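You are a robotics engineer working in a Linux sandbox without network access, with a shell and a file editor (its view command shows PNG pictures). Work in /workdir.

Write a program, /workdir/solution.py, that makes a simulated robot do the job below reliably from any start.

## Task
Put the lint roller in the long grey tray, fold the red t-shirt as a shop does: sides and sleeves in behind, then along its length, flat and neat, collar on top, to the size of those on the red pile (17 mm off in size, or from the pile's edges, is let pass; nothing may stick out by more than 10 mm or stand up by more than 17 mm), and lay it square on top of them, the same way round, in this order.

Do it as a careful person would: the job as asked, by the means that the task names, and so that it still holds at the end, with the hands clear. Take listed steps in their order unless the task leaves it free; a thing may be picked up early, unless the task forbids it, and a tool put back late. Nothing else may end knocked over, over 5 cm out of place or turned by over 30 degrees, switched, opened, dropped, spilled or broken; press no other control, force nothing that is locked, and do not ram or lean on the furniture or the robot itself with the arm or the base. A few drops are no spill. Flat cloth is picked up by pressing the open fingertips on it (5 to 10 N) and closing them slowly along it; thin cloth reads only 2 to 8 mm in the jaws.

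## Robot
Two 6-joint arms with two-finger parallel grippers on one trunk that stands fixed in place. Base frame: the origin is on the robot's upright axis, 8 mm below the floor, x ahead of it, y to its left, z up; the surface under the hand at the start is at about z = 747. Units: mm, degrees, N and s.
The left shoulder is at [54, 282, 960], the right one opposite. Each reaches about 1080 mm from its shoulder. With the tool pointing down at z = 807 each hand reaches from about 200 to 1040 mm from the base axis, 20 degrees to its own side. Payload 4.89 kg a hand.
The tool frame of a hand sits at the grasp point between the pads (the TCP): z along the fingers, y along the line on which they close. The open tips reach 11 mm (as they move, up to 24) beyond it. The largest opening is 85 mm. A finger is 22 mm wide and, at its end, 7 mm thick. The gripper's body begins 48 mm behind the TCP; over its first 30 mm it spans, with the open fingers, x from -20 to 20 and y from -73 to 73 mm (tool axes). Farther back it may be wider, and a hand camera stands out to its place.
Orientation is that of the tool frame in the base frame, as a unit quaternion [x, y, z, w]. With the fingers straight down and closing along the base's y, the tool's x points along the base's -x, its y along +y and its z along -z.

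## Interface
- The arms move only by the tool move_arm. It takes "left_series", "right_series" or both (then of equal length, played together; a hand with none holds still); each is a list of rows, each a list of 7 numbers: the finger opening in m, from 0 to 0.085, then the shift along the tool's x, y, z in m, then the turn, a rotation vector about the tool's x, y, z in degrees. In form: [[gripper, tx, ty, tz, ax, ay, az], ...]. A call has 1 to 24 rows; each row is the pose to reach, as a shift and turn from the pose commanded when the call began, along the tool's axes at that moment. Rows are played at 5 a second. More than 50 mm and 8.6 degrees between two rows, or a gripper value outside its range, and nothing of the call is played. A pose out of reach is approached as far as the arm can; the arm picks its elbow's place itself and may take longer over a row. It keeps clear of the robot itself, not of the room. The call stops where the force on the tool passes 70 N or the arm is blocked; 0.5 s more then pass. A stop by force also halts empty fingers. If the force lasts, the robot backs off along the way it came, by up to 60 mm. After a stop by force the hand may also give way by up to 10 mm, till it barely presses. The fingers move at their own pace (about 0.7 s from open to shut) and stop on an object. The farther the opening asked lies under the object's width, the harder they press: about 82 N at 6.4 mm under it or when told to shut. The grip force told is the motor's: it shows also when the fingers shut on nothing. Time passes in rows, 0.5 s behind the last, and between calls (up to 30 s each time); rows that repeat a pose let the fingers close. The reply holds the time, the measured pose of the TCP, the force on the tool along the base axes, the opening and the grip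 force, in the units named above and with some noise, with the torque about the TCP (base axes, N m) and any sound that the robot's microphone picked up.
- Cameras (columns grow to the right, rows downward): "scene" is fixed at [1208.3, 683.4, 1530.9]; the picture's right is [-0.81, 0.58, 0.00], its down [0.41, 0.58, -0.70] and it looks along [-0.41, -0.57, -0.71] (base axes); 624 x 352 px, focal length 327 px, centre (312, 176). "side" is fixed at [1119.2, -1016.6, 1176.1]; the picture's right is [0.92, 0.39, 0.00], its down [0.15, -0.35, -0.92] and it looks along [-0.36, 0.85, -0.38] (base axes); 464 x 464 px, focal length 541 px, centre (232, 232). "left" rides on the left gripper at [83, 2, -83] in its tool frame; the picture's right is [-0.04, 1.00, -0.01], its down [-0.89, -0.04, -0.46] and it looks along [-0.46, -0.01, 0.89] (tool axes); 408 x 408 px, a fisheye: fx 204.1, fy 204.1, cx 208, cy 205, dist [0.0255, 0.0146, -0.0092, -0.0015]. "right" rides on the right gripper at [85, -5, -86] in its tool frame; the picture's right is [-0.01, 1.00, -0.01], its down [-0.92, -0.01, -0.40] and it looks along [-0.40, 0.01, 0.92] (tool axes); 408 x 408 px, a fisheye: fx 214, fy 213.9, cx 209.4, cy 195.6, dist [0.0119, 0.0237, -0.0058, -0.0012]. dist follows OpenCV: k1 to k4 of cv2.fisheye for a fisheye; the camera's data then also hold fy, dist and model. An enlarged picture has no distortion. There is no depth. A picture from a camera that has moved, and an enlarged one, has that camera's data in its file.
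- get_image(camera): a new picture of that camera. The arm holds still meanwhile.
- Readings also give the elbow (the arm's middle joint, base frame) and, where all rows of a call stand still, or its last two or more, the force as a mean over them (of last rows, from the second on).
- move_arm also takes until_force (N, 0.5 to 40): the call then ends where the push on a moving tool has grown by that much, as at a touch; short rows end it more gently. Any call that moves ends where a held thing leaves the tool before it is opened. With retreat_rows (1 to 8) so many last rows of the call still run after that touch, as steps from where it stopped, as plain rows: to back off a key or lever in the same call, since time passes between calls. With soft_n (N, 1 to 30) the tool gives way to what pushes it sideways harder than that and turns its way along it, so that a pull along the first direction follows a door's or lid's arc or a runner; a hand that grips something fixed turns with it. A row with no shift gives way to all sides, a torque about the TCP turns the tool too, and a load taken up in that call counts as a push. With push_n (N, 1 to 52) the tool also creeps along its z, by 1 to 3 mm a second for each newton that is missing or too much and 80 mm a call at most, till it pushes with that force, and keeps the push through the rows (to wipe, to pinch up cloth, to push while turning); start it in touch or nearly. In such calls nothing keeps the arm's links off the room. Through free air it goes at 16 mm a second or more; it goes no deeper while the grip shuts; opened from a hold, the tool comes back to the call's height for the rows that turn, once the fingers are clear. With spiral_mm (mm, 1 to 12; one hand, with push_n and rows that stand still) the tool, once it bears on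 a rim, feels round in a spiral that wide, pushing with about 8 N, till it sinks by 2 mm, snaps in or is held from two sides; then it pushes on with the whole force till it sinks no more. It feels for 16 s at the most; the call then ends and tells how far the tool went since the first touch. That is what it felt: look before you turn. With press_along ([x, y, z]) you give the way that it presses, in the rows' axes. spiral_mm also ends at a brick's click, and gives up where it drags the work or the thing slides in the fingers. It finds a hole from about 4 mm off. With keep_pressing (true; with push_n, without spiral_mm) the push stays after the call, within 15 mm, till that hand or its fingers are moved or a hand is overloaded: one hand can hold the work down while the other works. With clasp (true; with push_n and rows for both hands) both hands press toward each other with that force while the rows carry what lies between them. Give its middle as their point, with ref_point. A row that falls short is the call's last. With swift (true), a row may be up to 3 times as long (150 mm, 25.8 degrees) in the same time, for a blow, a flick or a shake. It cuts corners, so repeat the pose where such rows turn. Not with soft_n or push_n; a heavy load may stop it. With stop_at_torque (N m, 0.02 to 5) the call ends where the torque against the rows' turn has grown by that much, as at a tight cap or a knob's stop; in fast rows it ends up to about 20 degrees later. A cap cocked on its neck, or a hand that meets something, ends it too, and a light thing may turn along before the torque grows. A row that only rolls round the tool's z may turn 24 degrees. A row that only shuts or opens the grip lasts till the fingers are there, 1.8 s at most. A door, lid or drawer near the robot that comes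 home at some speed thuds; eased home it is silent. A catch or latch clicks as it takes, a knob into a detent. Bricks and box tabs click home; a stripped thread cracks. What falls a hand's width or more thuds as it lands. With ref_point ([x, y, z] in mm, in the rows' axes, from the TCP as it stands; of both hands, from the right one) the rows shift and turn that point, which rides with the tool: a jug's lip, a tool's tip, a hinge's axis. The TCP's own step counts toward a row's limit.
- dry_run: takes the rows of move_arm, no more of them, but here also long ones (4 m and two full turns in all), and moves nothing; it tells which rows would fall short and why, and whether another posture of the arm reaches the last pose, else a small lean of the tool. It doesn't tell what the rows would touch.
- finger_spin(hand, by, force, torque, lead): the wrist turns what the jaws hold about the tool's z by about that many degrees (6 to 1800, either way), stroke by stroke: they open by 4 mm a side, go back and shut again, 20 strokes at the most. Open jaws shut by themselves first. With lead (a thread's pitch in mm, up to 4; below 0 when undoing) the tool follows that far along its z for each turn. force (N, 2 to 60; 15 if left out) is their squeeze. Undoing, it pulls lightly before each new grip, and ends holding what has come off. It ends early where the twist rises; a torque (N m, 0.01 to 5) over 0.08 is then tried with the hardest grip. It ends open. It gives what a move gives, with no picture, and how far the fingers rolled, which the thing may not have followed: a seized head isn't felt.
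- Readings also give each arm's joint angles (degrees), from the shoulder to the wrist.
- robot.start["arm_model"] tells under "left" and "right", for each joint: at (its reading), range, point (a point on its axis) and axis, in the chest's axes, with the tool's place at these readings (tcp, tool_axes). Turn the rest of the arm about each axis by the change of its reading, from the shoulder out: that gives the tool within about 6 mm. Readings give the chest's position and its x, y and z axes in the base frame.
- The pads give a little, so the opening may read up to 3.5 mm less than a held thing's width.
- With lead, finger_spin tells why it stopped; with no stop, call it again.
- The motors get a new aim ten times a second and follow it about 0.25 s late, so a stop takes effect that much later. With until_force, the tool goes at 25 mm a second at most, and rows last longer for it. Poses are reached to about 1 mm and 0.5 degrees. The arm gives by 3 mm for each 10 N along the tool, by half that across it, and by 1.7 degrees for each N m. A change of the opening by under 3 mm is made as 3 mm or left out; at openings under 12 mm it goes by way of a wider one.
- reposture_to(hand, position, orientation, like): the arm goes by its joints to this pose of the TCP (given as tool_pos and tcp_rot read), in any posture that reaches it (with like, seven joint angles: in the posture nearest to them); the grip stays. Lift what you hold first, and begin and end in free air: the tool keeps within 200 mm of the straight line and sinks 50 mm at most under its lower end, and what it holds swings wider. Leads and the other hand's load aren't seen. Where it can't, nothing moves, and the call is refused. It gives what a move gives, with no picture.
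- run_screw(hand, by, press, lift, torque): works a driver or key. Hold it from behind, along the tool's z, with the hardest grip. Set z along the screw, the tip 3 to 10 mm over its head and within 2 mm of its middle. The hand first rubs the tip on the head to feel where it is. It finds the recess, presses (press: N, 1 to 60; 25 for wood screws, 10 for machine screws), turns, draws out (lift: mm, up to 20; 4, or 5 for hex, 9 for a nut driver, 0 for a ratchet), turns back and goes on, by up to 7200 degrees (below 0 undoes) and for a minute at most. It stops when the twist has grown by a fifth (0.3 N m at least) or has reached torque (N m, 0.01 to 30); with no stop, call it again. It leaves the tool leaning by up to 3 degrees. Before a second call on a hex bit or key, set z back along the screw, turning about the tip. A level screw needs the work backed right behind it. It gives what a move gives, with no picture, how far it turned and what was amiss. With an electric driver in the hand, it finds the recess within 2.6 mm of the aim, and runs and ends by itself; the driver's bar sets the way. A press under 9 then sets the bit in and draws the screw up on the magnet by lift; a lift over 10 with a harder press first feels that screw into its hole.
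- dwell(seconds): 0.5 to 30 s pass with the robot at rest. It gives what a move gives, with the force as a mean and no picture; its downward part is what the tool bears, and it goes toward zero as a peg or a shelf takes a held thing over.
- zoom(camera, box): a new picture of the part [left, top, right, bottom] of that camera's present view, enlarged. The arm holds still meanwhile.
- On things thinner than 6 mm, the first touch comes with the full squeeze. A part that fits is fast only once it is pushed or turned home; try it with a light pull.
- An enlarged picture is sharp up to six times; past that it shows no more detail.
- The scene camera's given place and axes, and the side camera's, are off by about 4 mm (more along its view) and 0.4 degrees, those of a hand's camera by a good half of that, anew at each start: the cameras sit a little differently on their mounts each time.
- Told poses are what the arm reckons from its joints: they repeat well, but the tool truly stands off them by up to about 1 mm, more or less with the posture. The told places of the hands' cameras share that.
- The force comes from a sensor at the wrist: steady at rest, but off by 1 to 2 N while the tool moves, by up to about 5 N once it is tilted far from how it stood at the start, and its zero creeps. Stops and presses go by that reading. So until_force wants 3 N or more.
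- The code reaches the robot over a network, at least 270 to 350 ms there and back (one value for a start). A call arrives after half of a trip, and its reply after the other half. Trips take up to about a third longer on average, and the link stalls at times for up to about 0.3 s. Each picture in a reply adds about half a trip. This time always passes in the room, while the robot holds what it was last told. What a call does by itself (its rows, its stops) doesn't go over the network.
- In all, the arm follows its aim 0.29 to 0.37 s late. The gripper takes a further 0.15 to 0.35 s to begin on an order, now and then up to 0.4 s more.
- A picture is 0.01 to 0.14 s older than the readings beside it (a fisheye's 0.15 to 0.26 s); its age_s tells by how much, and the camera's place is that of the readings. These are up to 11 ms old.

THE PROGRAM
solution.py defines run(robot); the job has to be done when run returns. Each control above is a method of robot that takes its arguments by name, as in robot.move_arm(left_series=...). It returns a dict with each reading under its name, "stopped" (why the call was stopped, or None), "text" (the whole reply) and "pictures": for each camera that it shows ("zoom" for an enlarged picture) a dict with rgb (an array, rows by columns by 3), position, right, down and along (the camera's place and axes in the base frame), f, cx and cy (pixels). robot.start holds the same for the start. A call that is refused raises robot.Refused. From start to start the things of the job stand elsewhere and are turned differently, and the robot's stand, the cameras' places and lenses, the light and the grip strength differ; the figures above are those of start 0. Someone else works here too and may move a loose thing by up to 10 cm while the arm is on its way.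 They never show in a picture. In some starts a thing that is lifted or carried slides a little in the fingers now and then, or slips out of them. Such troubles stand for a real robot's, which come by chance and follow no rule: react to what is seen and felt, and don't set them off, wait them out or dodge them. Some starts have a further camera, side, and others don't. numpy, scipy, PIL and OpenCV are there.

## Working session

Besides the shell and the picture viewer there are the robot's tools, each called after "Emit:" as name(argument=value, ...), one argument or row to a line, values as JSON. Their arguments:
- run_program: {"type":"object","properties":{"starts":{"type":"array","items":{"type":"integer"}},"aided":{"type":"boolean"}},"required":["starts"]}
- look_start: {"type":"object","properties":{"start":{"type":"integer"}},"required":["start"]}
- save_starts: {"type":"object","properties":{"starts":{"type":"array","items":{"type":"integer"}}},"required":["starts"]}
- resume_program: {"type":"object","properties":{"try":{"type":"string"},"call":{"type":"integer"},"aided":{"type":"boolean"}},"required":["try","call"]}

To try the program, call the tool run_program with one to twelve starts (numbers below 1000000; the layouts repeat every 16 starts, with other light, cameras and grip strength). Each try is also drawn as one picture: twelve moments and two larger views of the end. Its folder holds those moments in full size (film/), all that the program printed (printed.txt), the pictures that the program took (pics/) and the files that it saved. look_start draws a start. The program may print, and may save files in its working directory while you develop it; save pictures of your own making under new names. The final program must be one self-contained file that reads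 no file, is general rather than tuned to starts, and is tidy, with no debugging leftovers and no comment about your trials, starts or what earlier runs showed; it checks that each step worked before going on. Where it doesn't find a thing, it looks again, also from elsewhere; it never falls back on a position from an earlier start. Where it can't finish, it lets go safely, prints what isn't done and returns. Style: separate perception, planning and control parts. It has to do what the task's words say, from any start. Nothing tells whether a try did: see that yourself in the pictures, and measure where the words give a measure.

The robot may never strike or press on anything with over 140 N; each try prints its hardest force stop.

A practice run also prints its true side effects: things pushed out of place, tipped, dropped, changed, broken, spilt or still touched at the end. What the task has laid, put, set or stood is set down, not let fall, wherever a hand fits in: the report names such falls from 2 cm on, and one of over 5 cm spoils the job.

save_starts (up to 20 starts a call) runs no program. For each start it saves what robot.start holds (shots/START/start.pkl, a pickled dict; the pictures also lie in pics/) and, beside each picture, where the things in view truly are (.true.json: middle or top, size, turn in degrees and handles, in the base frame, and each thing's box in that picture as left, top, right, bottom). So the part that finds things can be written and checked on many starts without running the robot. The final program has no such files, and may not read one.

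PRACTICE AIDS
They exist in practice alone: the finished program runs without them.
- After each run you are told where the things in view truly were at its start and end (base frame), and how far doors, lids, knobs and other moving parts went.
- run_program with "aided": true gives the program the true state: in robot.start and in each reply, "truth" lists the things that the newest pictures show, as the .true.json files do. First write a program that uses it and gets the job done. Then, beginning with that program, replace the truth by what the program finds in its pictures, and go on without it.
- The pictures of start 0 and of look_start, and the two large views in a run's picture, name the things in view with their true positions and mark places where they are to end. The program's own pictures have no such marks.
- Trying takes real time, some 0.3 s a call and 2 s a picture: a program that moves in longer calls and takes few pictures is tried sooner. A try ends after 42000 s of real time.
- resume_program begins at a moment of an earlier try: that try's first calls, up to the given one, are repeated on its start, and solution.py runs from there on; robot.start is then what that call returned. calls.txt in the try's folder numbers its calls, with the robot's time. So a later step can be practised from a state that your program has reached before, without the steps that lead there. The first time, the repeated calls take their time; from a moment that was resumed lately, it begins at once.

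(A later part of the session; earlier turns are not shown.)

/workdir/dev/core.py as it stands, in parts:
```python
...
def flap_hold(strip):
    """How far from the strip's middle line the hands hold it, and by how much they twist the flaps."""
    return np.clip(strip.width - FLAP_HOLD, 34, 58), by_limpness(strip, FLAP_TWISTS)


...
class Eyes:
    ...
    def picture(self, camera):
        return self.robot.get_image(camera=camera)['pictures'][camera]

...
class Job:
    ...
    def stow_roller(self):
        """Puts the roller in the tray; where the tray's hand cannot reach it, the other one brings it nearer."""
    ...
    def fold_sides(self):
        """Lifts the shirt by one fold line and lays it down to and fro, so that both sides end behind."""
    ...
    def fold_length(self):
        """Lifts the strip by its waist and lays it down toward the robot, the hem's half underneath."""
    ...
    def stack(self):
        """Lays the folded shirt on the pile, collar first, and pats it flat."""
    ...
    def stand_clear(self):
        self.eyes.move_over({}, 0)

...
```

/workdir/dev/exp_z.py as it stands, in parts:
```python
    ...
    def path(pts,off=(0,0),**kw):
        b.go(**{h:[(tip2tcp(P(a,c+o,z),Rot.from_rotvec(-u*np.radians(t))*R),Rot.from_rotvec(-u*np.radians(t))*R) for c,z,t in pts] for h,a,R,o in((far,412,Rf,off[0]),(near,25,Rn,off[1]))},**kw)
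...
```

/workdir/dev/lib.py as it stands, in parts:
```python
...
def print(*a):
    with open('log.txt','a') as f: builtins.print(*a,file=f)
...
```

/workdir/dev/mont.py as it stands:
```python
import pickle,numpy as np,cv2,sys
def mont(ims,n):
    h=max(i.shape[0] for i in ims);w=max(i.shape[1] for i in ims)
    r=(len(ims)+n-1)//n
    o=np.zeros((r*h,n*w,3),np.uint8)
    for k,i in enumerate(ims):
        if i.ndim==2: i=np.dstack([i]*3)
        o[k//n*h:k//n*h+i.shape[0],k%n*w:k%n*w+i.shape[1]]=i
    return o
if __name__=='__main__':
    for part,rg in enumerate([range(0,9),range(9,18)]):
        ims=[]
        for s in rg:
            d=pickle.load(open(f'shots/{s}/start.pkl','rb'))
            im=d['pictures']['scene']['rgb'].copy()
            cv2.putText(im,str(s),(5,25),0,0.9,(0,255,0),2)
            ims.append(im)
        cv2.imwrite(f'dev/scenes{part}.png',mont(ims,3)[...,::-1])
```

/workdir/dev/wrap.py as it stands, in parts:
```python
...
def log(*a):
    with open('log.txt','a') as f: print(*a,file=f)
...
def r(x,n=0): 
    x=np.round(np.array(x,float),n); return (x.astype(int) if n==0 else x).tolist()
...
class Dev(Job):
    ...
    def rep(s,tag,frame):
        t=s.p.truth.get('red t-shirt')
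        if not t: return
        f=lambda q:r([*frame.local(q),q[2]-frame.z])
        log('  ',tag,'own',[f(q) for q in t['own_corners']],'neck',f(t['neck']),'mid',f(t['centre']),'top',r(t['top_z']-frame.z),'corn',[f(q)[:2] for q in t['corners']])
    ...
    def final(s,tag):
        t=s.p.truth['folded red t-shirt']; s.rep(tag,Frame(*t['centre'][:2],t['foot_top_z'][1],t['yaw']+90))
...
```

Emit:
run_program(
  starts=[352,354,355,356,358,360,361,362,363,365,367,380],
)

```text
start 352: the program ran to its end; ended at 250 s after 115 calls; force stops 0; side effects: none; picture: runs/026_start352/film.png
truly, at the start (base frame, mm): lint roller middle [896.0, 390.0, 771.0], turned -151.0 degrees; roller tray top [903.0, -479.0, 751.0], turned -93.0 degrees; red t-shirt middle [781.0, -27.0, 750.0], its own corners (two of the hem, then the upper outer ends) [[545.0, 134.0, 749.0], [554.0, -199.0, 750.0], [902.0, -276.0, 750.0], [889.0, 229.0, 750.0]], the middle of its top edge [984.0, -21.0, 749.0], 100% lying open; folded red t-shirt middle [673.0, -428.0, 799.0], turned -92.0 degrees; folded red t-shirt middle [672.0, -429.0, 778.0], turned -91.0 degrees; folded red t-shirt middle [678.0, -437.0, 757.0], turned -94.0 degrees
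truly, at the end (base frame, mm): lint roller middle [909.0, -485.0, 774.0], turned 177.0 degrees; roller tray top [906.0, -479.0, 751.0], turned -93.0 degrees; red t-shirt middle [668.0, -425.0, 821.0], its own corners (two of the hem, then the upper outer ends) [[761.0, -423.0, 824.0], [759.0, -442.0, 823.0], [723.0, -377.0, 820.0], [712.0, -484.0, 824.0]], the middle of its top edge [780.0, -427.0, 815.0], 27% lying open; folded red t-shirt middle [672.0, -428.0, 799.0], turned -92.0 degrees; folded red t-shirt middle [671.0, -428.0, 778.0], turned -90.0 degrees; folded red t-shirt middle [677.0, -436.0, 757.0], turned -93.0 degrees
Done: the lint roller is in the tray and the folded shirt is on the pile.

start 354: the program ran to its end; ended at 230 s after 97 calls; force stops 0; side effects: none; picture: runs/026_start354/film.png
truly, at the start (base frame, mm): lint roller middle [849.0, 359.0, 757.0], turned 35.0 degrees; roller tray top [836.0, -448.0, 740.0], turned -103.0 degrees; red t-shirt middle [733.0, -27.0, 738.0], its own corners (two of the hem, then the upper outer ends) [[503.0, 142.0, 738.0], [500.0, -191.0, 738.0], [845.0, -281.0, 739.0], [850.0, 224.0, 739.0]], the middle of its top edge [936.0, -29.0, 737.0], 100% lying open; folded red t-shirt middle [559.0, -439.0, 788.0], turned -92.0 degrees; folded red t-shirt middle [561.0, -436.0, 767.0], turned -91.0 degrees; folded red t-shirt middle [567.0, -444.0, 746.0], turned -93.0 degrees; long grey tray middle [836.0, -448.0, 748.0], turned -103.0 degrees
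truly, at the end (base frame, mm): lint roller middle [832.0, -442.0, 761.0], turned -13.0 degrees; roller tray top [834.0, -448.0, 740.0], turned -103.0 degrees; red t-shirt middle [546.0, -438.0, 810.0], its own corners (two of the hem, then the upper outer ends) [[656.0, -399.0, 808.0], [646.0, -451.0, 811.0], [593.0, -397.0, 809.0], [578.0, -500.0, 816.0]], the middle of its top edge [652.0, -438.0, 814.0], 27% lying open; folded red t-shirt middle [556.0, -439.0, 788.0], turned -91.0 degrees; folded red t-shirt middle [560.0, -436.0, 767.0], turned -91.0 degrees; folded red t-shirt middle [566.0, -444.0, 746.0], turned -93.0 degrees
Done: the lint roller is in the tray and the folded shirt is on the pile.

start 355: the program ran to its end; ended at 242 s after 99 calls; force stops 0; side effects: none; picture: runs/026_start355/film.png
truly, at the start (base frame, mm): lint roller middle [599.0, 416.0, 753.0], turned -118.0 degrees; roller tray top [867.0, -334.0, 735.0], turned -97.0 degrees; red t-shirt middle [766.0, 94.0, 734.0], its own corners (two of the hem, then the upper outer ends) [[512.0, 225.0, 733.0], [682.0, 47.0, 737.0], [907.0, -146.0, 733.0], [844.0, 355.0, 733.0]], the middle of its top edge [963.0, 115.0, 733.0], 98% lying open; folded red t-shirt middle [660.0, -309.0, 783.0], turned -82.0 degrees; folded red t-shirt middle [661.0, -304.0, 762.0], turned -80.0 degrees; folded red t-shirt middle [668.0, -311.0, 741.0], turned -83.0 degrees
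truly, at the end (base frame, mm): lint roller middle [863.0, -335.0, 757.0], turned 173.0 degrees; roller tray top [867.0, -334.0, 735.0], turned -97.0 degrees; red t-shirt middle [654.0, -312.0, 804.0], its own corners (two of the hem, then the upper outer ends) [[746.0, -255.0, 799.0], [746.0, -296.0, 803.0], [698.0, -256.0, 804.0], [691.0, -375.0, 813.0]], the middle of its top edge [761.0, -288.0, 795.0], 26% lying open; folded red t-shirt middle [660.0, -309.0, 783.0], turned -82.0 degrees; folded red t-shirt middle [660.0, -305.0, 762.0], turned -81.0 degrees; folded red t-shirt middle [667.0, -311.0, 741.0], turned -83.0 degrees
Done: the lint roller is in the tray and the folded shirt is on the pile.

start 356: the program ran to its end; ended at 223 s after 95 calls; force stops 0; side effects: none; picture: runs/026_start356/film.png
truly, at the start (base frame, mm): lint roller middle [738.0, 365.0, 757.0], turned 130.0 degrees; roller tray top [848.0, -448.0, 739.0], turned -102.0 degrees; red t-shirt middle [759.0, -25.0, 738.0], its own corners (two of the hem, then the upper outer ends) [[535.0, 152.0, 737.0], [519.0, -180.0, 738.0], [861.0, -283.0, 738.0], [885.0, 222.0, 738.0]], the middle of its top edge [961.0, -35.0, 737.0], 100% lying open; folded red t-shirt middle [589.0, -410.0, 787.0], turned -100.0 degrees; folded red t-shirt middle [587.0, -412.0, 766.0], turned -99.0 degrees; folded red t-shirt middle [592.0, -421.0, 745.0], turned -102.0 degrees; long grey tray middle [848.0, -448.0, 748.0], turned -102.0 degrees
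truly, at the end (base frame, mm): lint roller middle [849.0, -444.0, 761.0], turned -12.0 degrees; roller tray top [848.0, -448.0, 739.0], turned -102.0 degrees; red t-shirt middle [577.0, -410.0, 810.0], its own corners (two of the hem, then the upper outer ends) [[676.0, -416.0, 809.0], [667.0, -442.0, 814.0], [631.0, -374.0, 807.0], [609.0, -478.0, 812.0]], the middle of its top edge [690.0, -425.0, 806.0], 28% lying open; folded red t-shirt middle [589.0, -410.0, 787.0], turned -100.0 degrees; folded red t-shirt middle [587.0, -412.0, 766.0], turned -99.0 degrees; folded red t-shirt middle [592.0, -421.0, 745.0], turned -102.0 degrees
Done: the lint roller is in the tray and the folded shirt is on the pile.

start 358: the program ran to its end; ended at 221 s after 105 calls; force stops 0; side effects: none; picture: runs/026_start358/film.png
truly, at the start (base frame, mm): lint roller middle [723.0, 353.0, 754.0], turned -93.0 degrees; roller tray top [872.0, -389.0, 737.0], turned -68.0 degrees; red t-shirt middle [752.0, 50.0, 737.0], its own corners (two of the hem, then the upper outer ends) [[513.0, 192.0, 735.0], [539.0, -139.0, 735.0], [853.0, -97.0, 748.0], [852.0, 304.0, 736.0]], the middle of its top edge [956.0, 57.0, 735.0], 96% lying open; folded red t-shirt middle [646.0, -310.0, 785.0], turned -93.0 degrees; folded red t-shirt middle [644.0, -312.0, 764.0], turned -91.0 degrees; folded red t-shirt middle [650.0, -320.0, 743.0], turned -94.0 degrees
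truly, at the end (base frame, mm): lint roller middle [868.0, -390.0, 758.0], turned -158.0 degrees; roller tray top [873.0, -390.0, 737.0], turned -68.0 degrees; red t-shirt middle [635.0, -307.0, 807.0], its own corners (two of the hem, then the upper outer ends) [[734.0, -287.0, 807.0], [727.0, -317.0, 809.0], [686.0, -264.0, 806.0], [663.0, -376.0, 811.0]], the middle of its top edge [748.0, -316.0, 801.0], 27% lying open; folded red t-shirt middle [646.0, -311.0, 785.0], turned -93.0 degrees; folded red t-shirt middle [644.0, -312.0, 764.0], turned -91.0 degrees; folded red t-shirt middle [650.0, -320.0, 743.0], turned -94.0 degrees
Done: the lint roller is in the tray and the folded shirt is on the pile.

start 360: the program ran to its end; ended at 243 s after 110 calls; force stops 0; side effects: none; picture: runs/026_start360/film.png
truly, at the start (base frame, mm): lint roller middle [711.0, 377.0, 765.0], turned -70.0 degrees; roller tray top [940.0, -331.0, 748.0], turned -83.0 degrees; red t-shirt middle [769.0, 39.0, 747.0], its own corners (two of the hem, then the upper outer ends) [[516.0, 172.0, 746.0], [567.0, -158.0, 747.0], [923.0, -187.0, 746.0], [865.0, 287.0, 745.0]], the middle of its top edge [958.0, 65.0, 762.0], 100% lying open; folded red t-shirt middle [685.0, -410.0, 796.0], turned -93.0 degrees; folded red t-shirt middle [684.0, -416.0, 775.0], turned -92.0 degrees; folded red t-shirt middle [690.0, -424.0, 754.0], turned -95.0 degrees; long grey tray middle [940.0, -331.0, 757.0], turned -83.0 degrees
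truly, at the end (base frame, mm): lint roller middle [943.0, -336.0, 769.0], turned -174.0 degrees; roller tray top [941.0, -331.0, 748.0], turned -83.0 degrees; red t-shirt middle [671.0, -406.0, 818.0], its own corners (two of the hem, then the upper outer ends) [[770.0, -388.0, 814.0], [763.0, -437.0, 813.0], [709.0, -343.0, 820.0], [727.0, -444.0, 817.0]], the middle of its top edge [782.0, -414.0, 808.0], 26% lying open; folded red t-shirt middle [679.0, -408.0, 796.0], turned -93.0 degrees; folded red t-shirt middle [678.0, -414.0, 775.0], turned -92.0 degrees; folded red t-shirt middle [684.0, -421.0, 754.0], turned -94.0 degrees
Done: the lint roller is in the tray and the folded shirt is on the pile.

start 361: the program ran to its end; ended at 220 s after 97 calls; force stops 0; side effects: none; picture: runs/026_start361/film.png
truly, at the start (base frame, mm): lint roller middle [704.0, 385.0, 760.0], turned 137.0 degrees; roller tray top [847.0, -425.0, 742.0], turned -103.0 degrees; red t-shirt middle [766.0, -12.0, 742.0], its own corners (two of the hem, then the upper outer ends) [[719.0, 66.0, 757.0], [524.0, -167.0, 743.0], [869.0, -264.0, 741.0], [877.0, 241.0, 741.0]], the middle of its top edge [961.0, -13.0, 740.0], 94% lying open; folded red t-shirt middle [583.0, -360.0, 790.0], turned -93.0 degrees; folded red t-shirt middle [584.0, -358.0, 769.0], turned -91.0 degrees; folded red t-shirt middle [589.0, -365.0, 748.0], turned -94.0 degrees; long grey tray middle [847.0, -425.0, 751.0], turned -103.0 degrees
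truly, at the end (base frame, mm): lint roller middle [848.0, -421.0, 764.0], turned -13.0 degrees; roller tray top [848.0, -425.0, 742.0], turned -103.0 degrees; red t-shirt middle [579.0, -361.0, 813.0], its own corners (two of the hem, then the upper outer ends) [[677.0, -350.0, 810.0], [683.0, -421.0, 806.0], [628.0, -310.0, 816.0], [635.0, -407.0, 814.0]], the middle of its top edge [687.0, -372.0, 810.0], 26% lying open; folded red t-shirt middle [583.0, -360.0, 790.0], turned -93.0 degrees; folded red t-shirt middle [584.0, -358.0, 769.0], turned -91.0 degrees; folded red t-shirt middle [589.0, -365.0, 748.0], turned -94.0 degrees
Done: the lint roller is in the tray and the folded shirt is on the pile.

start 362: the program ran to its end; ended at 284 s after 112 calls; force stops 0; side effects: none; picture: runs/026_start362/film.png
truly, at the start (base frame, mm): lint roller middle [798.0, 410.0, 758.0], turned -66.0 degrees; roller tray top [866.0, -378.0, 740.0], turned -98.0 degrees; red t-shirt middle [776.0, 45.0, 739.0], its own corners (two of the hem, then the upper outer ends) [[641.0, 146.0, 754.0], [533.0, -102.0, 738.0], [874.0, -213.0, 739.0], [902.0, 290.0, 738.0]], the middle of its top edge [977.0, 33.0, 738.0], 100% lying open; folded red t-shirt middle [610.0, -330.0, 788.0], turned -92.0 degrees; folded red t-shirt middle [611.0, -327.0, 767.0], turned -91.0 degrees; folded red t-shirt middle [617.0, -335.0, 746.0], turned -94.0 degrees; long grey tray middle [866.0, -378.0, 749.0], turned -98.0 degrees
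truly, at the end (base frame, mm): lint roller middle [863.0, -380.0, 761.0], turned 174.0 degrees; roller tray top [866.0, -378.0, 740.0], turned -98.0 degrees; red t-shirt middle [605.0, -328.0, 810.0], its own corners (two of the hem, then the upper outer ends) [[708.0, -298.0, 807.0], [707.0, -351.0, 809.0], [645.0, -267.0, 813.0], [671.0, -337.0, 808.0]], the middle of its top edge [714.0, -352.0, 813.0], 29% lying open; folded red t-shirt middle [610.0, -330.0, 788.0], turned -92.0 degrees; folded red t-shirt middle [611.0, -327.0, 767.0], turned -91.0 degrees; folded red t-shirt middle [617.0, -335.0, 746.0], turned -94.0 degrees
Stopped: the shirt lies on the pile, but it differs from the others in size. Not done: lay it square on the pile; take the hands clear.

start 363: the program ran to its end; ended at 275 s after 115 calls; force stops 0; side effects: none; picture: runs/026_start363/film.png
truly, at the start (base frame, mm): lint roller middle [897.0, 307.0, 763.0], turned -114.0 degrees; roller tray top [939.0, -487.0, 746.0], turned -108.0 degrees; red t-shirt middle [789.0, -55.0, 744.0], its own corners (two of the hem, then the upper outer ends) [[550.0, 101.0, 744.0], [565.0, -231.0, 744.0], [915.0, -302.0, 745.0], [892.0, 202.0, 745.0]], the middle of its top edge [992.0, -46.0, 744.0], 100% lying open; folded red t-shirt middle [659.0, -476.0, 794.0], turned -99.0 degrees; folded red t-shirt middle [658.0, -481.0, 773.0], turned -97.0 degrees; folded red t-shirt middle [663.0, -489.0, 752.0], turned -100.0 degrees
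truly, at the end (base frame, mm): lint roller middle [937.0, -491.0, 767.0], turned 162.0 degrees; roller tray top [939.0, -487.0, 746.0], turned -108.0 degrees; red t-shirt middle [651.0, -479.0, 817.0], its own corners (two of the hem, then the upper outer ends) [[736.0, -482.0, 809.0], [727.0, -491.0, 814.0], [697.0, -437.0, 822.0], [702.0, -542.0, 825.0]], the middle of its top edge [755.0, -505.0, 806.0], 26% lying open; folded red t-shirt middle [659.0, -476.0, 794.0], turned -99.0 degrees; folded red t-shirt middle [657.0, -481.0, 773.0], turned -97.0 degrees; folded red t-shirt middle [662.0, -489.0, 752.0], turned -100.0 degrees
Done: the lint roller is in the tray and the folded shirt is on the pile.

start 365: the program ran to its end; ended at 279 s after 115 calls; force stops 0; side effects: none; picture: runs/026_start365/film.png
truly, at the start (base frame, mm): lint roller middle [689.0, 454.0, 768.0], turned -66.0 degrees; roller tray top [880.0, -363.0, 751.0], turned -114.0 degrees; red t-shirt middle [765.0, 54.0, 749.0], its own corners (two of the hem, then the upper outer ends) [[520.0, 200.0, 749.0], [549.0, -132.0, 749.0], [902.0, -187.0, 750.0], [858.0, 315.0, 750.0]], the middle of its top edge [967.0, 72.0, 748.0], 100% lying open; folded red t-shirt middle [627.0, -375.0, 799.0], turned -91.0 degrees; folded red t-shirt middle [626.0, -376.0, 778.0], turned -90.0 degrees; folded red t-shirt middle [632.0, -384.0, 757.0], turned -92.0 degrees; long grey tray middle [880.0, -363.0, 759.0], turned -114.0 degrees
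truly, at the end (base frame, mm): lint roller middle [878.0, -367.0, 772.0], turned 155.0 degrees; roller tray top [880.0, -363.0, 751.0], turned -114.0 degrees; red t-shirt middle [616.0, -377.0, 821.0], its own corners (two of the hem, then the upper outer ends) [[714.0, -356.0, 823.0], [714.0, -400.0, 822.0], [661.0, -342.0, 819.0], [649.0, -443.0, 829.0]], the middle of its top edge [731.0, -384.0, 819.0], 27% lying open; folded red t-shirt middle [626.0, -376.0, 799.0], turned -91.0 degrees; folded red t-shirt middle [625.0, -378.0, 778.0], turned -90.0 degrees; folded red t-shirt middle [631.0, -385.0, 757.0], turned -93.0 degrees
Done: the lint roller is in the tray and the folded shirt is on the pile.

start 367: the program ran to its end; ended at 226 s after 102 calls; force stops 0; side effects: none; picture: runs/026_start367/film.png
truly, at the start (base frame, mm): lint roller middle [733.0, 326.0, 769.0], turned 88.0 degrees; roller tray top [893.0, -474.0, 751.0], turned -95.0 degrees; red t-shirt middle [786.0, -39.0, 750.0], its own corners (two of the hem, then the upper outer ends) [[555.0, 125.0, 749.0], [559.0, -209.0, 749.0], [912.0, -277.0, 749.0], [906.0, 201.0, 749.0]], the middle of its top edge [979.0, -21.0, 749.0], 100% lying open; folded red t-shirt middle [617.0, -436.0, 799.0], turned -100.0 degrees; folded red t-shirt middle [615.0, -439.0, 778.0], turned -99.0 degrees; folded red t-shirt middle [620.0, -448.0, 757.0], turned -102.0 degrees; long grey tray middle [893.0, -474.0, 760.0], turned -95.0 degrees
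truly, at the end (base frame, mm): lint roller middle [895.0, -468.0, 773.0], turned -3.0 degrees; roller tray top [894.0, -474.0, 751.0], turned -95.0 degrees; red t-shirt middle [617.0, -432.0, 820.0], its own corners (two of the hem, then the upper outer ends) [[718.0, -439.0, 819.0], [700.0, -465.0, 819.0], [664.0, -383.0, 823.0], [678.0, -468.0, 826.0]], the middle of its top edge [723.0, -456.0, 817.0], 27% lying open; folded red t-shirt middle [616.0, -436.0, 799.0], turned -100.0 degrees; folded red t-shirt middle [614.0, -438.0, 778.0], turned -99.0 degrees; folded red t-shirt middle [619.0, -447.0, 757.0], turned -102.0 degrees
Done: the lint roller is in the tray and the folded shirt is on the pile.

start 380: the program ran to its end; ended at 240 s after 98 calls; force stops 0; side effects: none; picture: runs/026_start380/film.png
truly, at the start (base frame, mm): lint roller middle [671.0, 373.0, 765.0], turned 26.0 degrees; roller tray top [898.0, -414.0, 747.0], turned -110.0 degrees; red t-shirt middle [763.0, 28.0, 746.0], its own corners (two of the hem, then the upper outer ends) [[518.0, 169.0, 745.0], [552.0, -163.0, 745.0], [910.0, -200.0, 745.0], [860.0, 280.0, 745.0]], the middle of its top edge [952.0, 61.0, 745.0], 100% lying open; folded red t-shirt middle [648.0, -343.0, 795.0], turned -95.0 degrees; folded red t-shirt middle [646.0, -347.0, 774.0], turned -94.0 degrees; folded red t-shirt middle [652.0, -355.0, 753.0], turned -96.0 degrees
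truly, at the end (base frame, mm): lint roller middle [897.0, -407.0, 768.0], turned -20.0 degrees; roller tray top [897.0, -414.0, 747.0], turned -110.0 degrees; red t-shirt middle [640.0, -336.0, 817.0], its own corners (two of the hem, then the upper outer ends) [[747.0, -332.0, 813.0], [738.0, -351.0, 818.0], [672.0, -265.0, 816.0], [689.0, -374.0, 815.0]], the middle of its top edge [751.0, -345.0, 815.0], 25% lying open; folded red t-shirt middle [648.0, -343.0, 795.0], turned -95.0 degrees; folded red t-shirt middle [646.0, -347.0, 774.0], turned -94.0 degrees; folded red t-shirt middle [652.0, -355.0, 753.0], turned -96.0 degrees
Done: the lint roller is in the tray and the folded shirt is on the pile.
```

```bash
cd /workdir && cat >> dev/ends.txt <<'E'

352 672 -428 799 -92
354 556 -439 788 -91
355 660 -309 783 -82
356 589 -410 787 -100
358 646 -311 785 -93
360 679 -408 796 -93
361 583 -360 790 -93
362 610 -330 788 -92
363 659 -476 794 -99
365 626 -376 799 -91
367 616 -436 799 -100
380 648 -343 795 -95
E
python dev/u.py 026
```

```text
352 strip L435[176,177,173,170] o2 | pk L231[171,166,173,180] o4 | pile 219x179 | end L230[169,173,188,195] o7 u[-109, 124] v[-94, 100] yaw0.3
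354 strip L438[183,181,175,169] o2 | pk L225[173,167,181,189] o10 | pile 221x181 | end L228[174,180,193,193] o5 u[-119, 112] v[-101, 95] yaw0.2
355 strip L429[172,170,166,162] o3 | pk L225[166,164,166,172] o4 | pile 220x180 | end L225[168,172,179,183] o6 u[-113, 115] v[-93, 93] yaw1.2
356 strip L442[168,173,174,169] o3 | pk L234[171,174,180,182] o2 | pile 219x179 | end L232[170,179,189,193] o5 u[-118, 117] v[-101, 92] yaw0.8
358 strip L443[177,174,170,164] o3 | pk L235[171,166,172,169] o2 | pile 219x178 | end L232[170,173,177,179] o2 u[-121, 112] v[-84, 96] yaw0.5
360 strip L433[179,178,171,158] o4 | pk L225[160,165,173,176] o5 | pile 217x177 | end L225[160,165,176,181] o5 u[-114, 113] v[-86, 95] yaw1.4
361 strip L435[174,172,169,160] o4 | pk L228[157,163,171,179] o6 | pile 219x178 | end L229[160,169,185,194] o8 u[-112, 121] v[-100, 92] yaw-1.1
362 strip L440[188,188,182,176] o2 | pk L233[183,181,191,198] o5 | pile 222x182 | end L234[184,192,206,216] o8 u[-117, 119] v[-107, 108] yaw1.3
363 strip L440[166,164,161,158] o7 | pk L229[158,156,166,174] o7 | pile 220x180 | end L228[158,168,179,184] o5 u[-117, 112] v[-98, 85] yaw-1.3
365 strip L436[185,179,175,167] o4 | pk L228[174,174,180,184] o3 | pile 221x180 | end L235[175,181,189,196] o5 u[-121, 120] v[-105, 90] yaw-2.6
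367 strip L434[179,174,168,164] o4 | pk L228[158,165,172,183] o7 | pile 218x179 | end L229[160,172,184,190] o5 u[-106, 121] v[-88, 102] yaw2.8
380 strip L434[172,170,168,159] o4 | pk L229[161,162,167,168] o1 | pile 220x180 | end L228[158,172,181,185] o4 u[-115, 118] v[-81, 105] yaw4.1
```

View /workdir/dev/a.png

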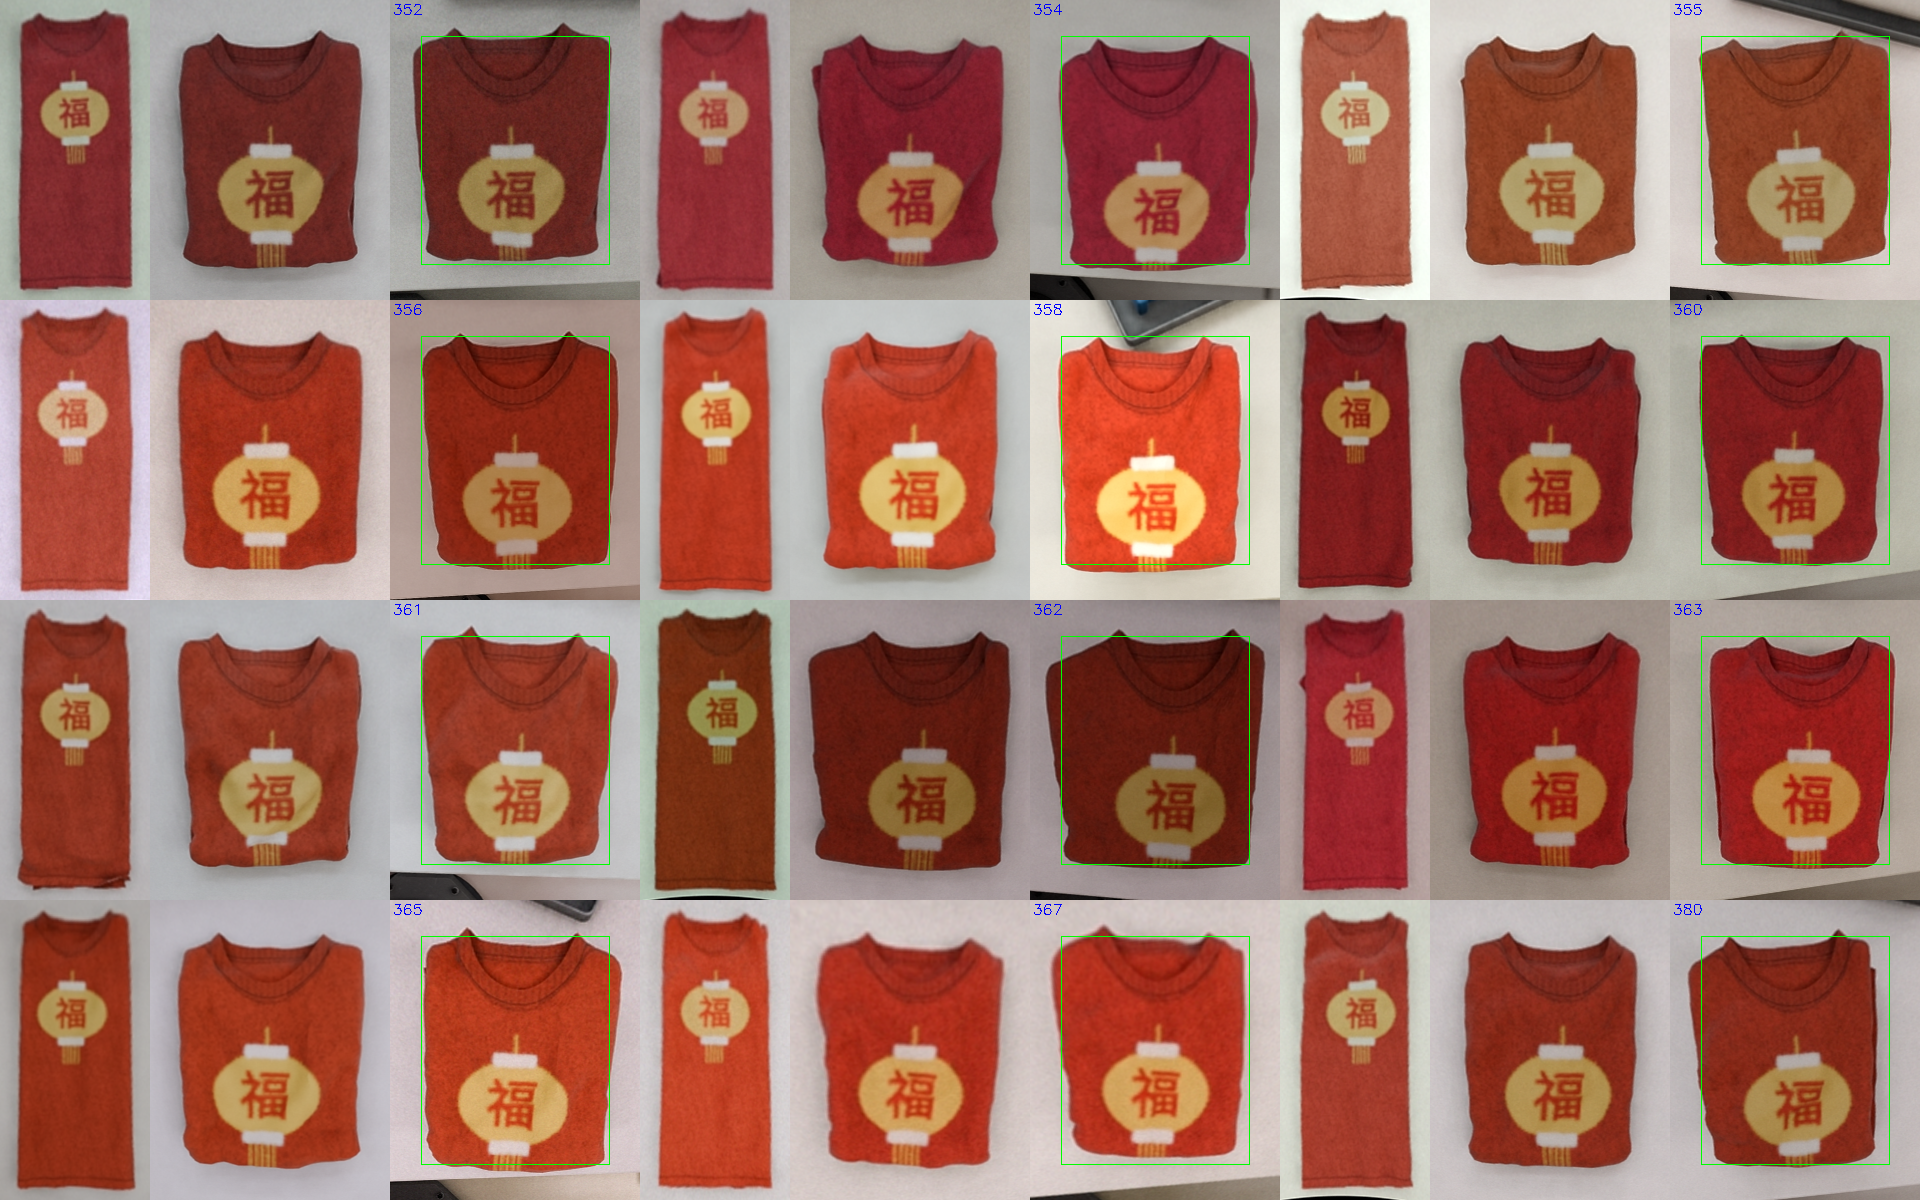

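```bash
cd /workdir && cat > dev/fl.py <<'E'
import glob,re,ast,sys,numpy as np
def rows(bs):
  R=[]
  for b in bs:
    for d in sorted(glob.glob(f'runs/{b}_*')):
        t=open(d+'/log.txt').read().replace(', ',',')
        W=[ast.literal_eval(w) for w in re.findall(r'widths (\S+)',t)]
        if len(W)<3: continue
        L=[int(x) for x in re.findall(r'(?:strip|folded shirt|stack) \[.*\] (\d+) \d+',t)]
        m=re.search(r'VAR -?1 \[(\d+),(\d+)\]',t); sp,tw=(int(m[1]),int(m[2])) if m else (max(34,np.median(W[0])-(147 if b=='021' else 141)),5 if b=='021' else 0)
        g=[[float(x) for x in re.findall(r': ([\d.]+)',l)] for l in re.findall(r' pinch (.*)',t)]
        R.append(dict(b=b,N=int(d.split('start')[-1]),L=L[0],hem=W[0][0],mid=np.median(W[0]),col=W[0][-1],p0=W[1][0],p1=W[1][-1],e0=W[-1][0],e1=W[-1][-1],sp=sp,tw=tw,g=g,top=int(re.findall(r'top (\d+)',t)[-1])))
  return R
if __name__=='__main__':
    for q in sorted(rows(sys.argv[1:]),key=lambda q:(q['N'],q['b'])):
        print(q['N'],q['b'],f"L{q['L']} S{q['hem']},{q['mid']:.0f},{q['col']} sp{q['sp']:.0f} tw{q['tw']} | P{q['p0']},{q['p1']} ({q['p1']-q['col']:+d}) E{q['e0']},{q['e1']} ({q['e1']-q['p1']:+d}) t{q['top']}")
E
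python dev/fl.py 021 022 023 025; python dev/u.py 020 | cut -c1-150
```

```text
288 021 L443 S172,173,168 sp34 tw5 | P167,172 (+4) E165,178 (+6) t30
288 022 L442 S167,168,167 sp34 tw2 | P162,171 (+4) E168,186 (+15) t30
290 021 L441 S187,182,167 sp34 tw5 | P168,202 (+35) E169,205 (+3) t31
290 022 L438 S181,178,171 sp34 tw6 | P178,188 (+17) E175,195 (+7) t31
291 021 L429 S180,174,160 sp34 tw5 | P164,175 (+15) E167,186 (+11) t33
291 022 L426 S172,168,164 sp34 tw4 | P162,176 (+12) E166,187 (+11) t28
292 021 L434 S188,178,168 sp34 tw5 | P173,179 (+11) E173,194 (+15) t28
292 022 L434 S178,173,168 sp34 tw5 | P170,181 (+13) E170,201 (+20) t26
294 021 L432 S183,182,173 sp36 tw5 | P186,194 (+21) E186,217 (+23) t33
294 022 L431 S177,179,168 sp34 tw9 | P176,181 (+13) E178,203 (+22) t27
296 021 L434 S185,180,172 sp34 tw5 | P176,192 (+20) E176,192 (+0) t29
296 022 L433 S174,174,170 sp34 tw6 | P173,182 (+12) E175,195 (+13) t28
297 021 L433 S182,173,161 sp34 tw5 | P167,168 (+7) E169,177 (+9) t29
297 022 L437 S170,170,165 sp34 tw3 | P158,174 (+9) E160,186 (+12) t27
298 021 L433 S190,185,174 sp38 tw5 | P182,192 (+18) E182,206 (+14) t28
298 022 L434 S178,178,175 sp34 tw8 | P179,188 (+13) E179,202 (+14) t33
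299 021 L435 S187,184,171 sp37 tw5 | P173,190 (+19) E176,192 (+2) t30
299 022 L436 S176,174,166 sp34 tw5 | P173,178 (+12) E175,186 (+8) t29
300 021 L432 S196,181,167 sp34 tw5 | P170,178 (+11) E171,197 (+19) t32
300 022 L435 S198,187,175 sp41 tw9 | P168,196 (+21) E167,213 (+17) t29
300 025 L436 S177,171,162 sp34 tw5 | P160,177 (+15) E166,195 (+18) t29
301 021 L429 S173,174,164 sp34 tw5 | P166,176 (+12) E165,186 (+10) t35
301 022 L429 S171,169,162 sp34 tw4 | P158,172 (+10) E161,183 (+11) t30
303 021 L423 S181,171,159 sp34 tw5 | P169,173 (+14) E162,186 (+13) t30
303 022 L426 S168,164,161 sp34 tw3 | P160,175 (+14) E162,190 (+15) t31
305 023 L436 S176,176,170 sp34 tw7 | P166,185 (+15) E170,202 (+17) t31
309 023 L435 S172,171,170 sp34 tw5 | P166,182 (+12) E166,191 (+9) t28
310 023 L434 S172,167,163 sp34 tw4 | P153,171 (+8) E161,178 (+7) t27
311 023 L442 S177,176,169 sp34 tw6 | P174,173 (+4) E174,193 (+20) t32
312 023 L430 S177,171,164 sp34 tw6 | P160,167 (+3) E163,175 (+8) t28
313 023 L436 S186,178,167 sp34 tw7 | P170,171 (+4) E169,183 (+12) t32
314 023 L437 S182,178,170 sp34 tw8 | P171,188 (+18) E173,199 (+11) t28
316 025 L433 S177,174,167 sp34 tw6 | P158,183 (+16) E161,191 (+8) t28
318 023 L441 S176,176,168 sp34 tw6 | P174,174 (+6) E172,178 (+4) t30
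319 023 L434 S173,171,165 sp34 tw5 | P165,173 (+8) E166,183 (+10) t29
328 023 L432 S177,170,154 sp34 tw5 | P154,176 (+22) E156,188 (+12) t27
332 025 L441 S177,173,168 sp34 tw5 | P171,184 (+16) E169,190 (+6) t29
335 025 L435 S187,186,173 sp40 tw9 | P174,187 (+14) E175,208 (+21) t27
337 025 L436 S175,175,168 sp34 tw6 | P170,170 (+2) E170,187 (+17) t31
344 025 L434 S176,169,157 sp34 tw4 | P162,164 (+7) E161,180 (+16) t29
348 025 L440 S169,174,171 sp34 tw6 | P180,201 (+30) E178,208 (+7) t31
351 025 L445 S167,172,172 sp34 tw4 | P169,182 (+10) E171,194 (+12) t34
364 025 L439 S183,182,174 sp36 tw8 | P181,187 (+13) E178,202 (+15) t28
288 strip L444[172,176,172,167] o1 | pk L230[167,173,179,186] o6 | pile 220x180 | end L227[168,176,186,188] o4 u[-110, 119] v[-97, 91] yaw0.7
290 strip L440[186,184,175,165] o4 | pk L237[176,178,191,194] o9 | pile 219x178 | end L236[173,181,188,196] o5 u[-114, 122] v[-99, 95] yaw0.0
291 strip L429[180,176,171,164] o5 | pk L217[159,163,173,178] o6 | pile 221x181 | end L226[165,178,188,197] o7 u[-122, 109] v[-98, 99] yaw1.6
292 strip L436[184,180,169,165] o5 | pk L228[174,170,180,184] o6 | pile 220x181 | end L228[172,175,188,201] o14 u[-121, 108] v[-103, 98] yaw-0.6
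294 strip L433[179,181,176,169] o1 | pk L232[170,175,185,192] o6 | pile 221x180 | end L235[173,184,196,206] o8 u[-122, 117] v[-104, 101] yaw-0.8
296 strip L435[179,178,174,170] o3 | pk L231[173,171,183,190] o9 | pile 219x178 | end L232[175,177,189,199] o7 u[-119, 114] v[-94, 105] yaw2.2
297 strip L435[186,178,173,166] o8 | pk L225[170,170,181,187] o7 | pile 219x179 | end L223[175,181,192,199] o8 u[-107, 117] v[-94, 106] yaw2.1
298 strip L434[188,186,177,169] o3 | pk L233[172,181,192,205] o11 | pile 219x179 | end L234[176,191,212,225] o13 u[-118, 120] v[-104, 121] yaw3.8
299 strip L435[186,184,176,168] o2 | pk L232[176,179,194,203] o11 | pile 218x179 | end L234[179,189,199,206] o8 u[-116, 119] v[-101, 104] yaw-0.9
300 strip L435[185,182,174,168] o4 | pk L229[163,174,181,187] o7 | pile 221x181 | end L235[166,178,189,198] o7 u[-117, 117] v[-95, 102] yaw2.3
301 strip L430[173,171,168,164] o2 | pk L218[156,159,170,175] o6 | pile 219x178 | end L222[161,171,182,187] o6 u[-118, 109] v[-97, 90] yaw0.8
303 strip L426[175,171,166,164] o4 | pk L222[160,168,172,177] o6 | pile 218x178 | end L221[167,175,187,196] o6 u[-113, 109] v[-97, 97] yaw1.0
```

```bash
cd /workdir && cat > dev/exp_027.py <<'E'
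import sys; sys.path.insert(0,'/workdir/dev')
from wrap import *
import core
@guarded
def run(robot):
    core.FLAP_TWISTS=(4,13); core.STRIP_SHAPES=(0.387,0.42)
    j=Dev(robot); cc=j.carry_cloth; n=[0]; sp=core.side_fold_plans; last=[]
    def plans(*a):
        for q in sp(*a): last[:]=q; yield q
    core.side_fold_plans=plans
    def carry(ways,speed):
        cc(ways,speed); n[0]+=1
        if n[0]==2:
            st=last[0]; far,near=last[1]
            cs=[j.eyes.picture(h) for h in (near,far)]
            pickle.dump((cs,st,j.last_side),open('flap.pkl','wb')); j.rep('OUT',st)
    j.carry_cloth=carry
    j.stow_roller(); j.fold_sides(); j.rep('LAID',last[0]); log('VAR',j.last_side,r(flap_hold(j.strip))); j.fold_length()
    try: j.stack()
    except Trouble as t: log('note',t)
    j.final('END'); j.stand_clear()
E
cp dev/exp_027.py solution.py
```

```text
(no output)
```

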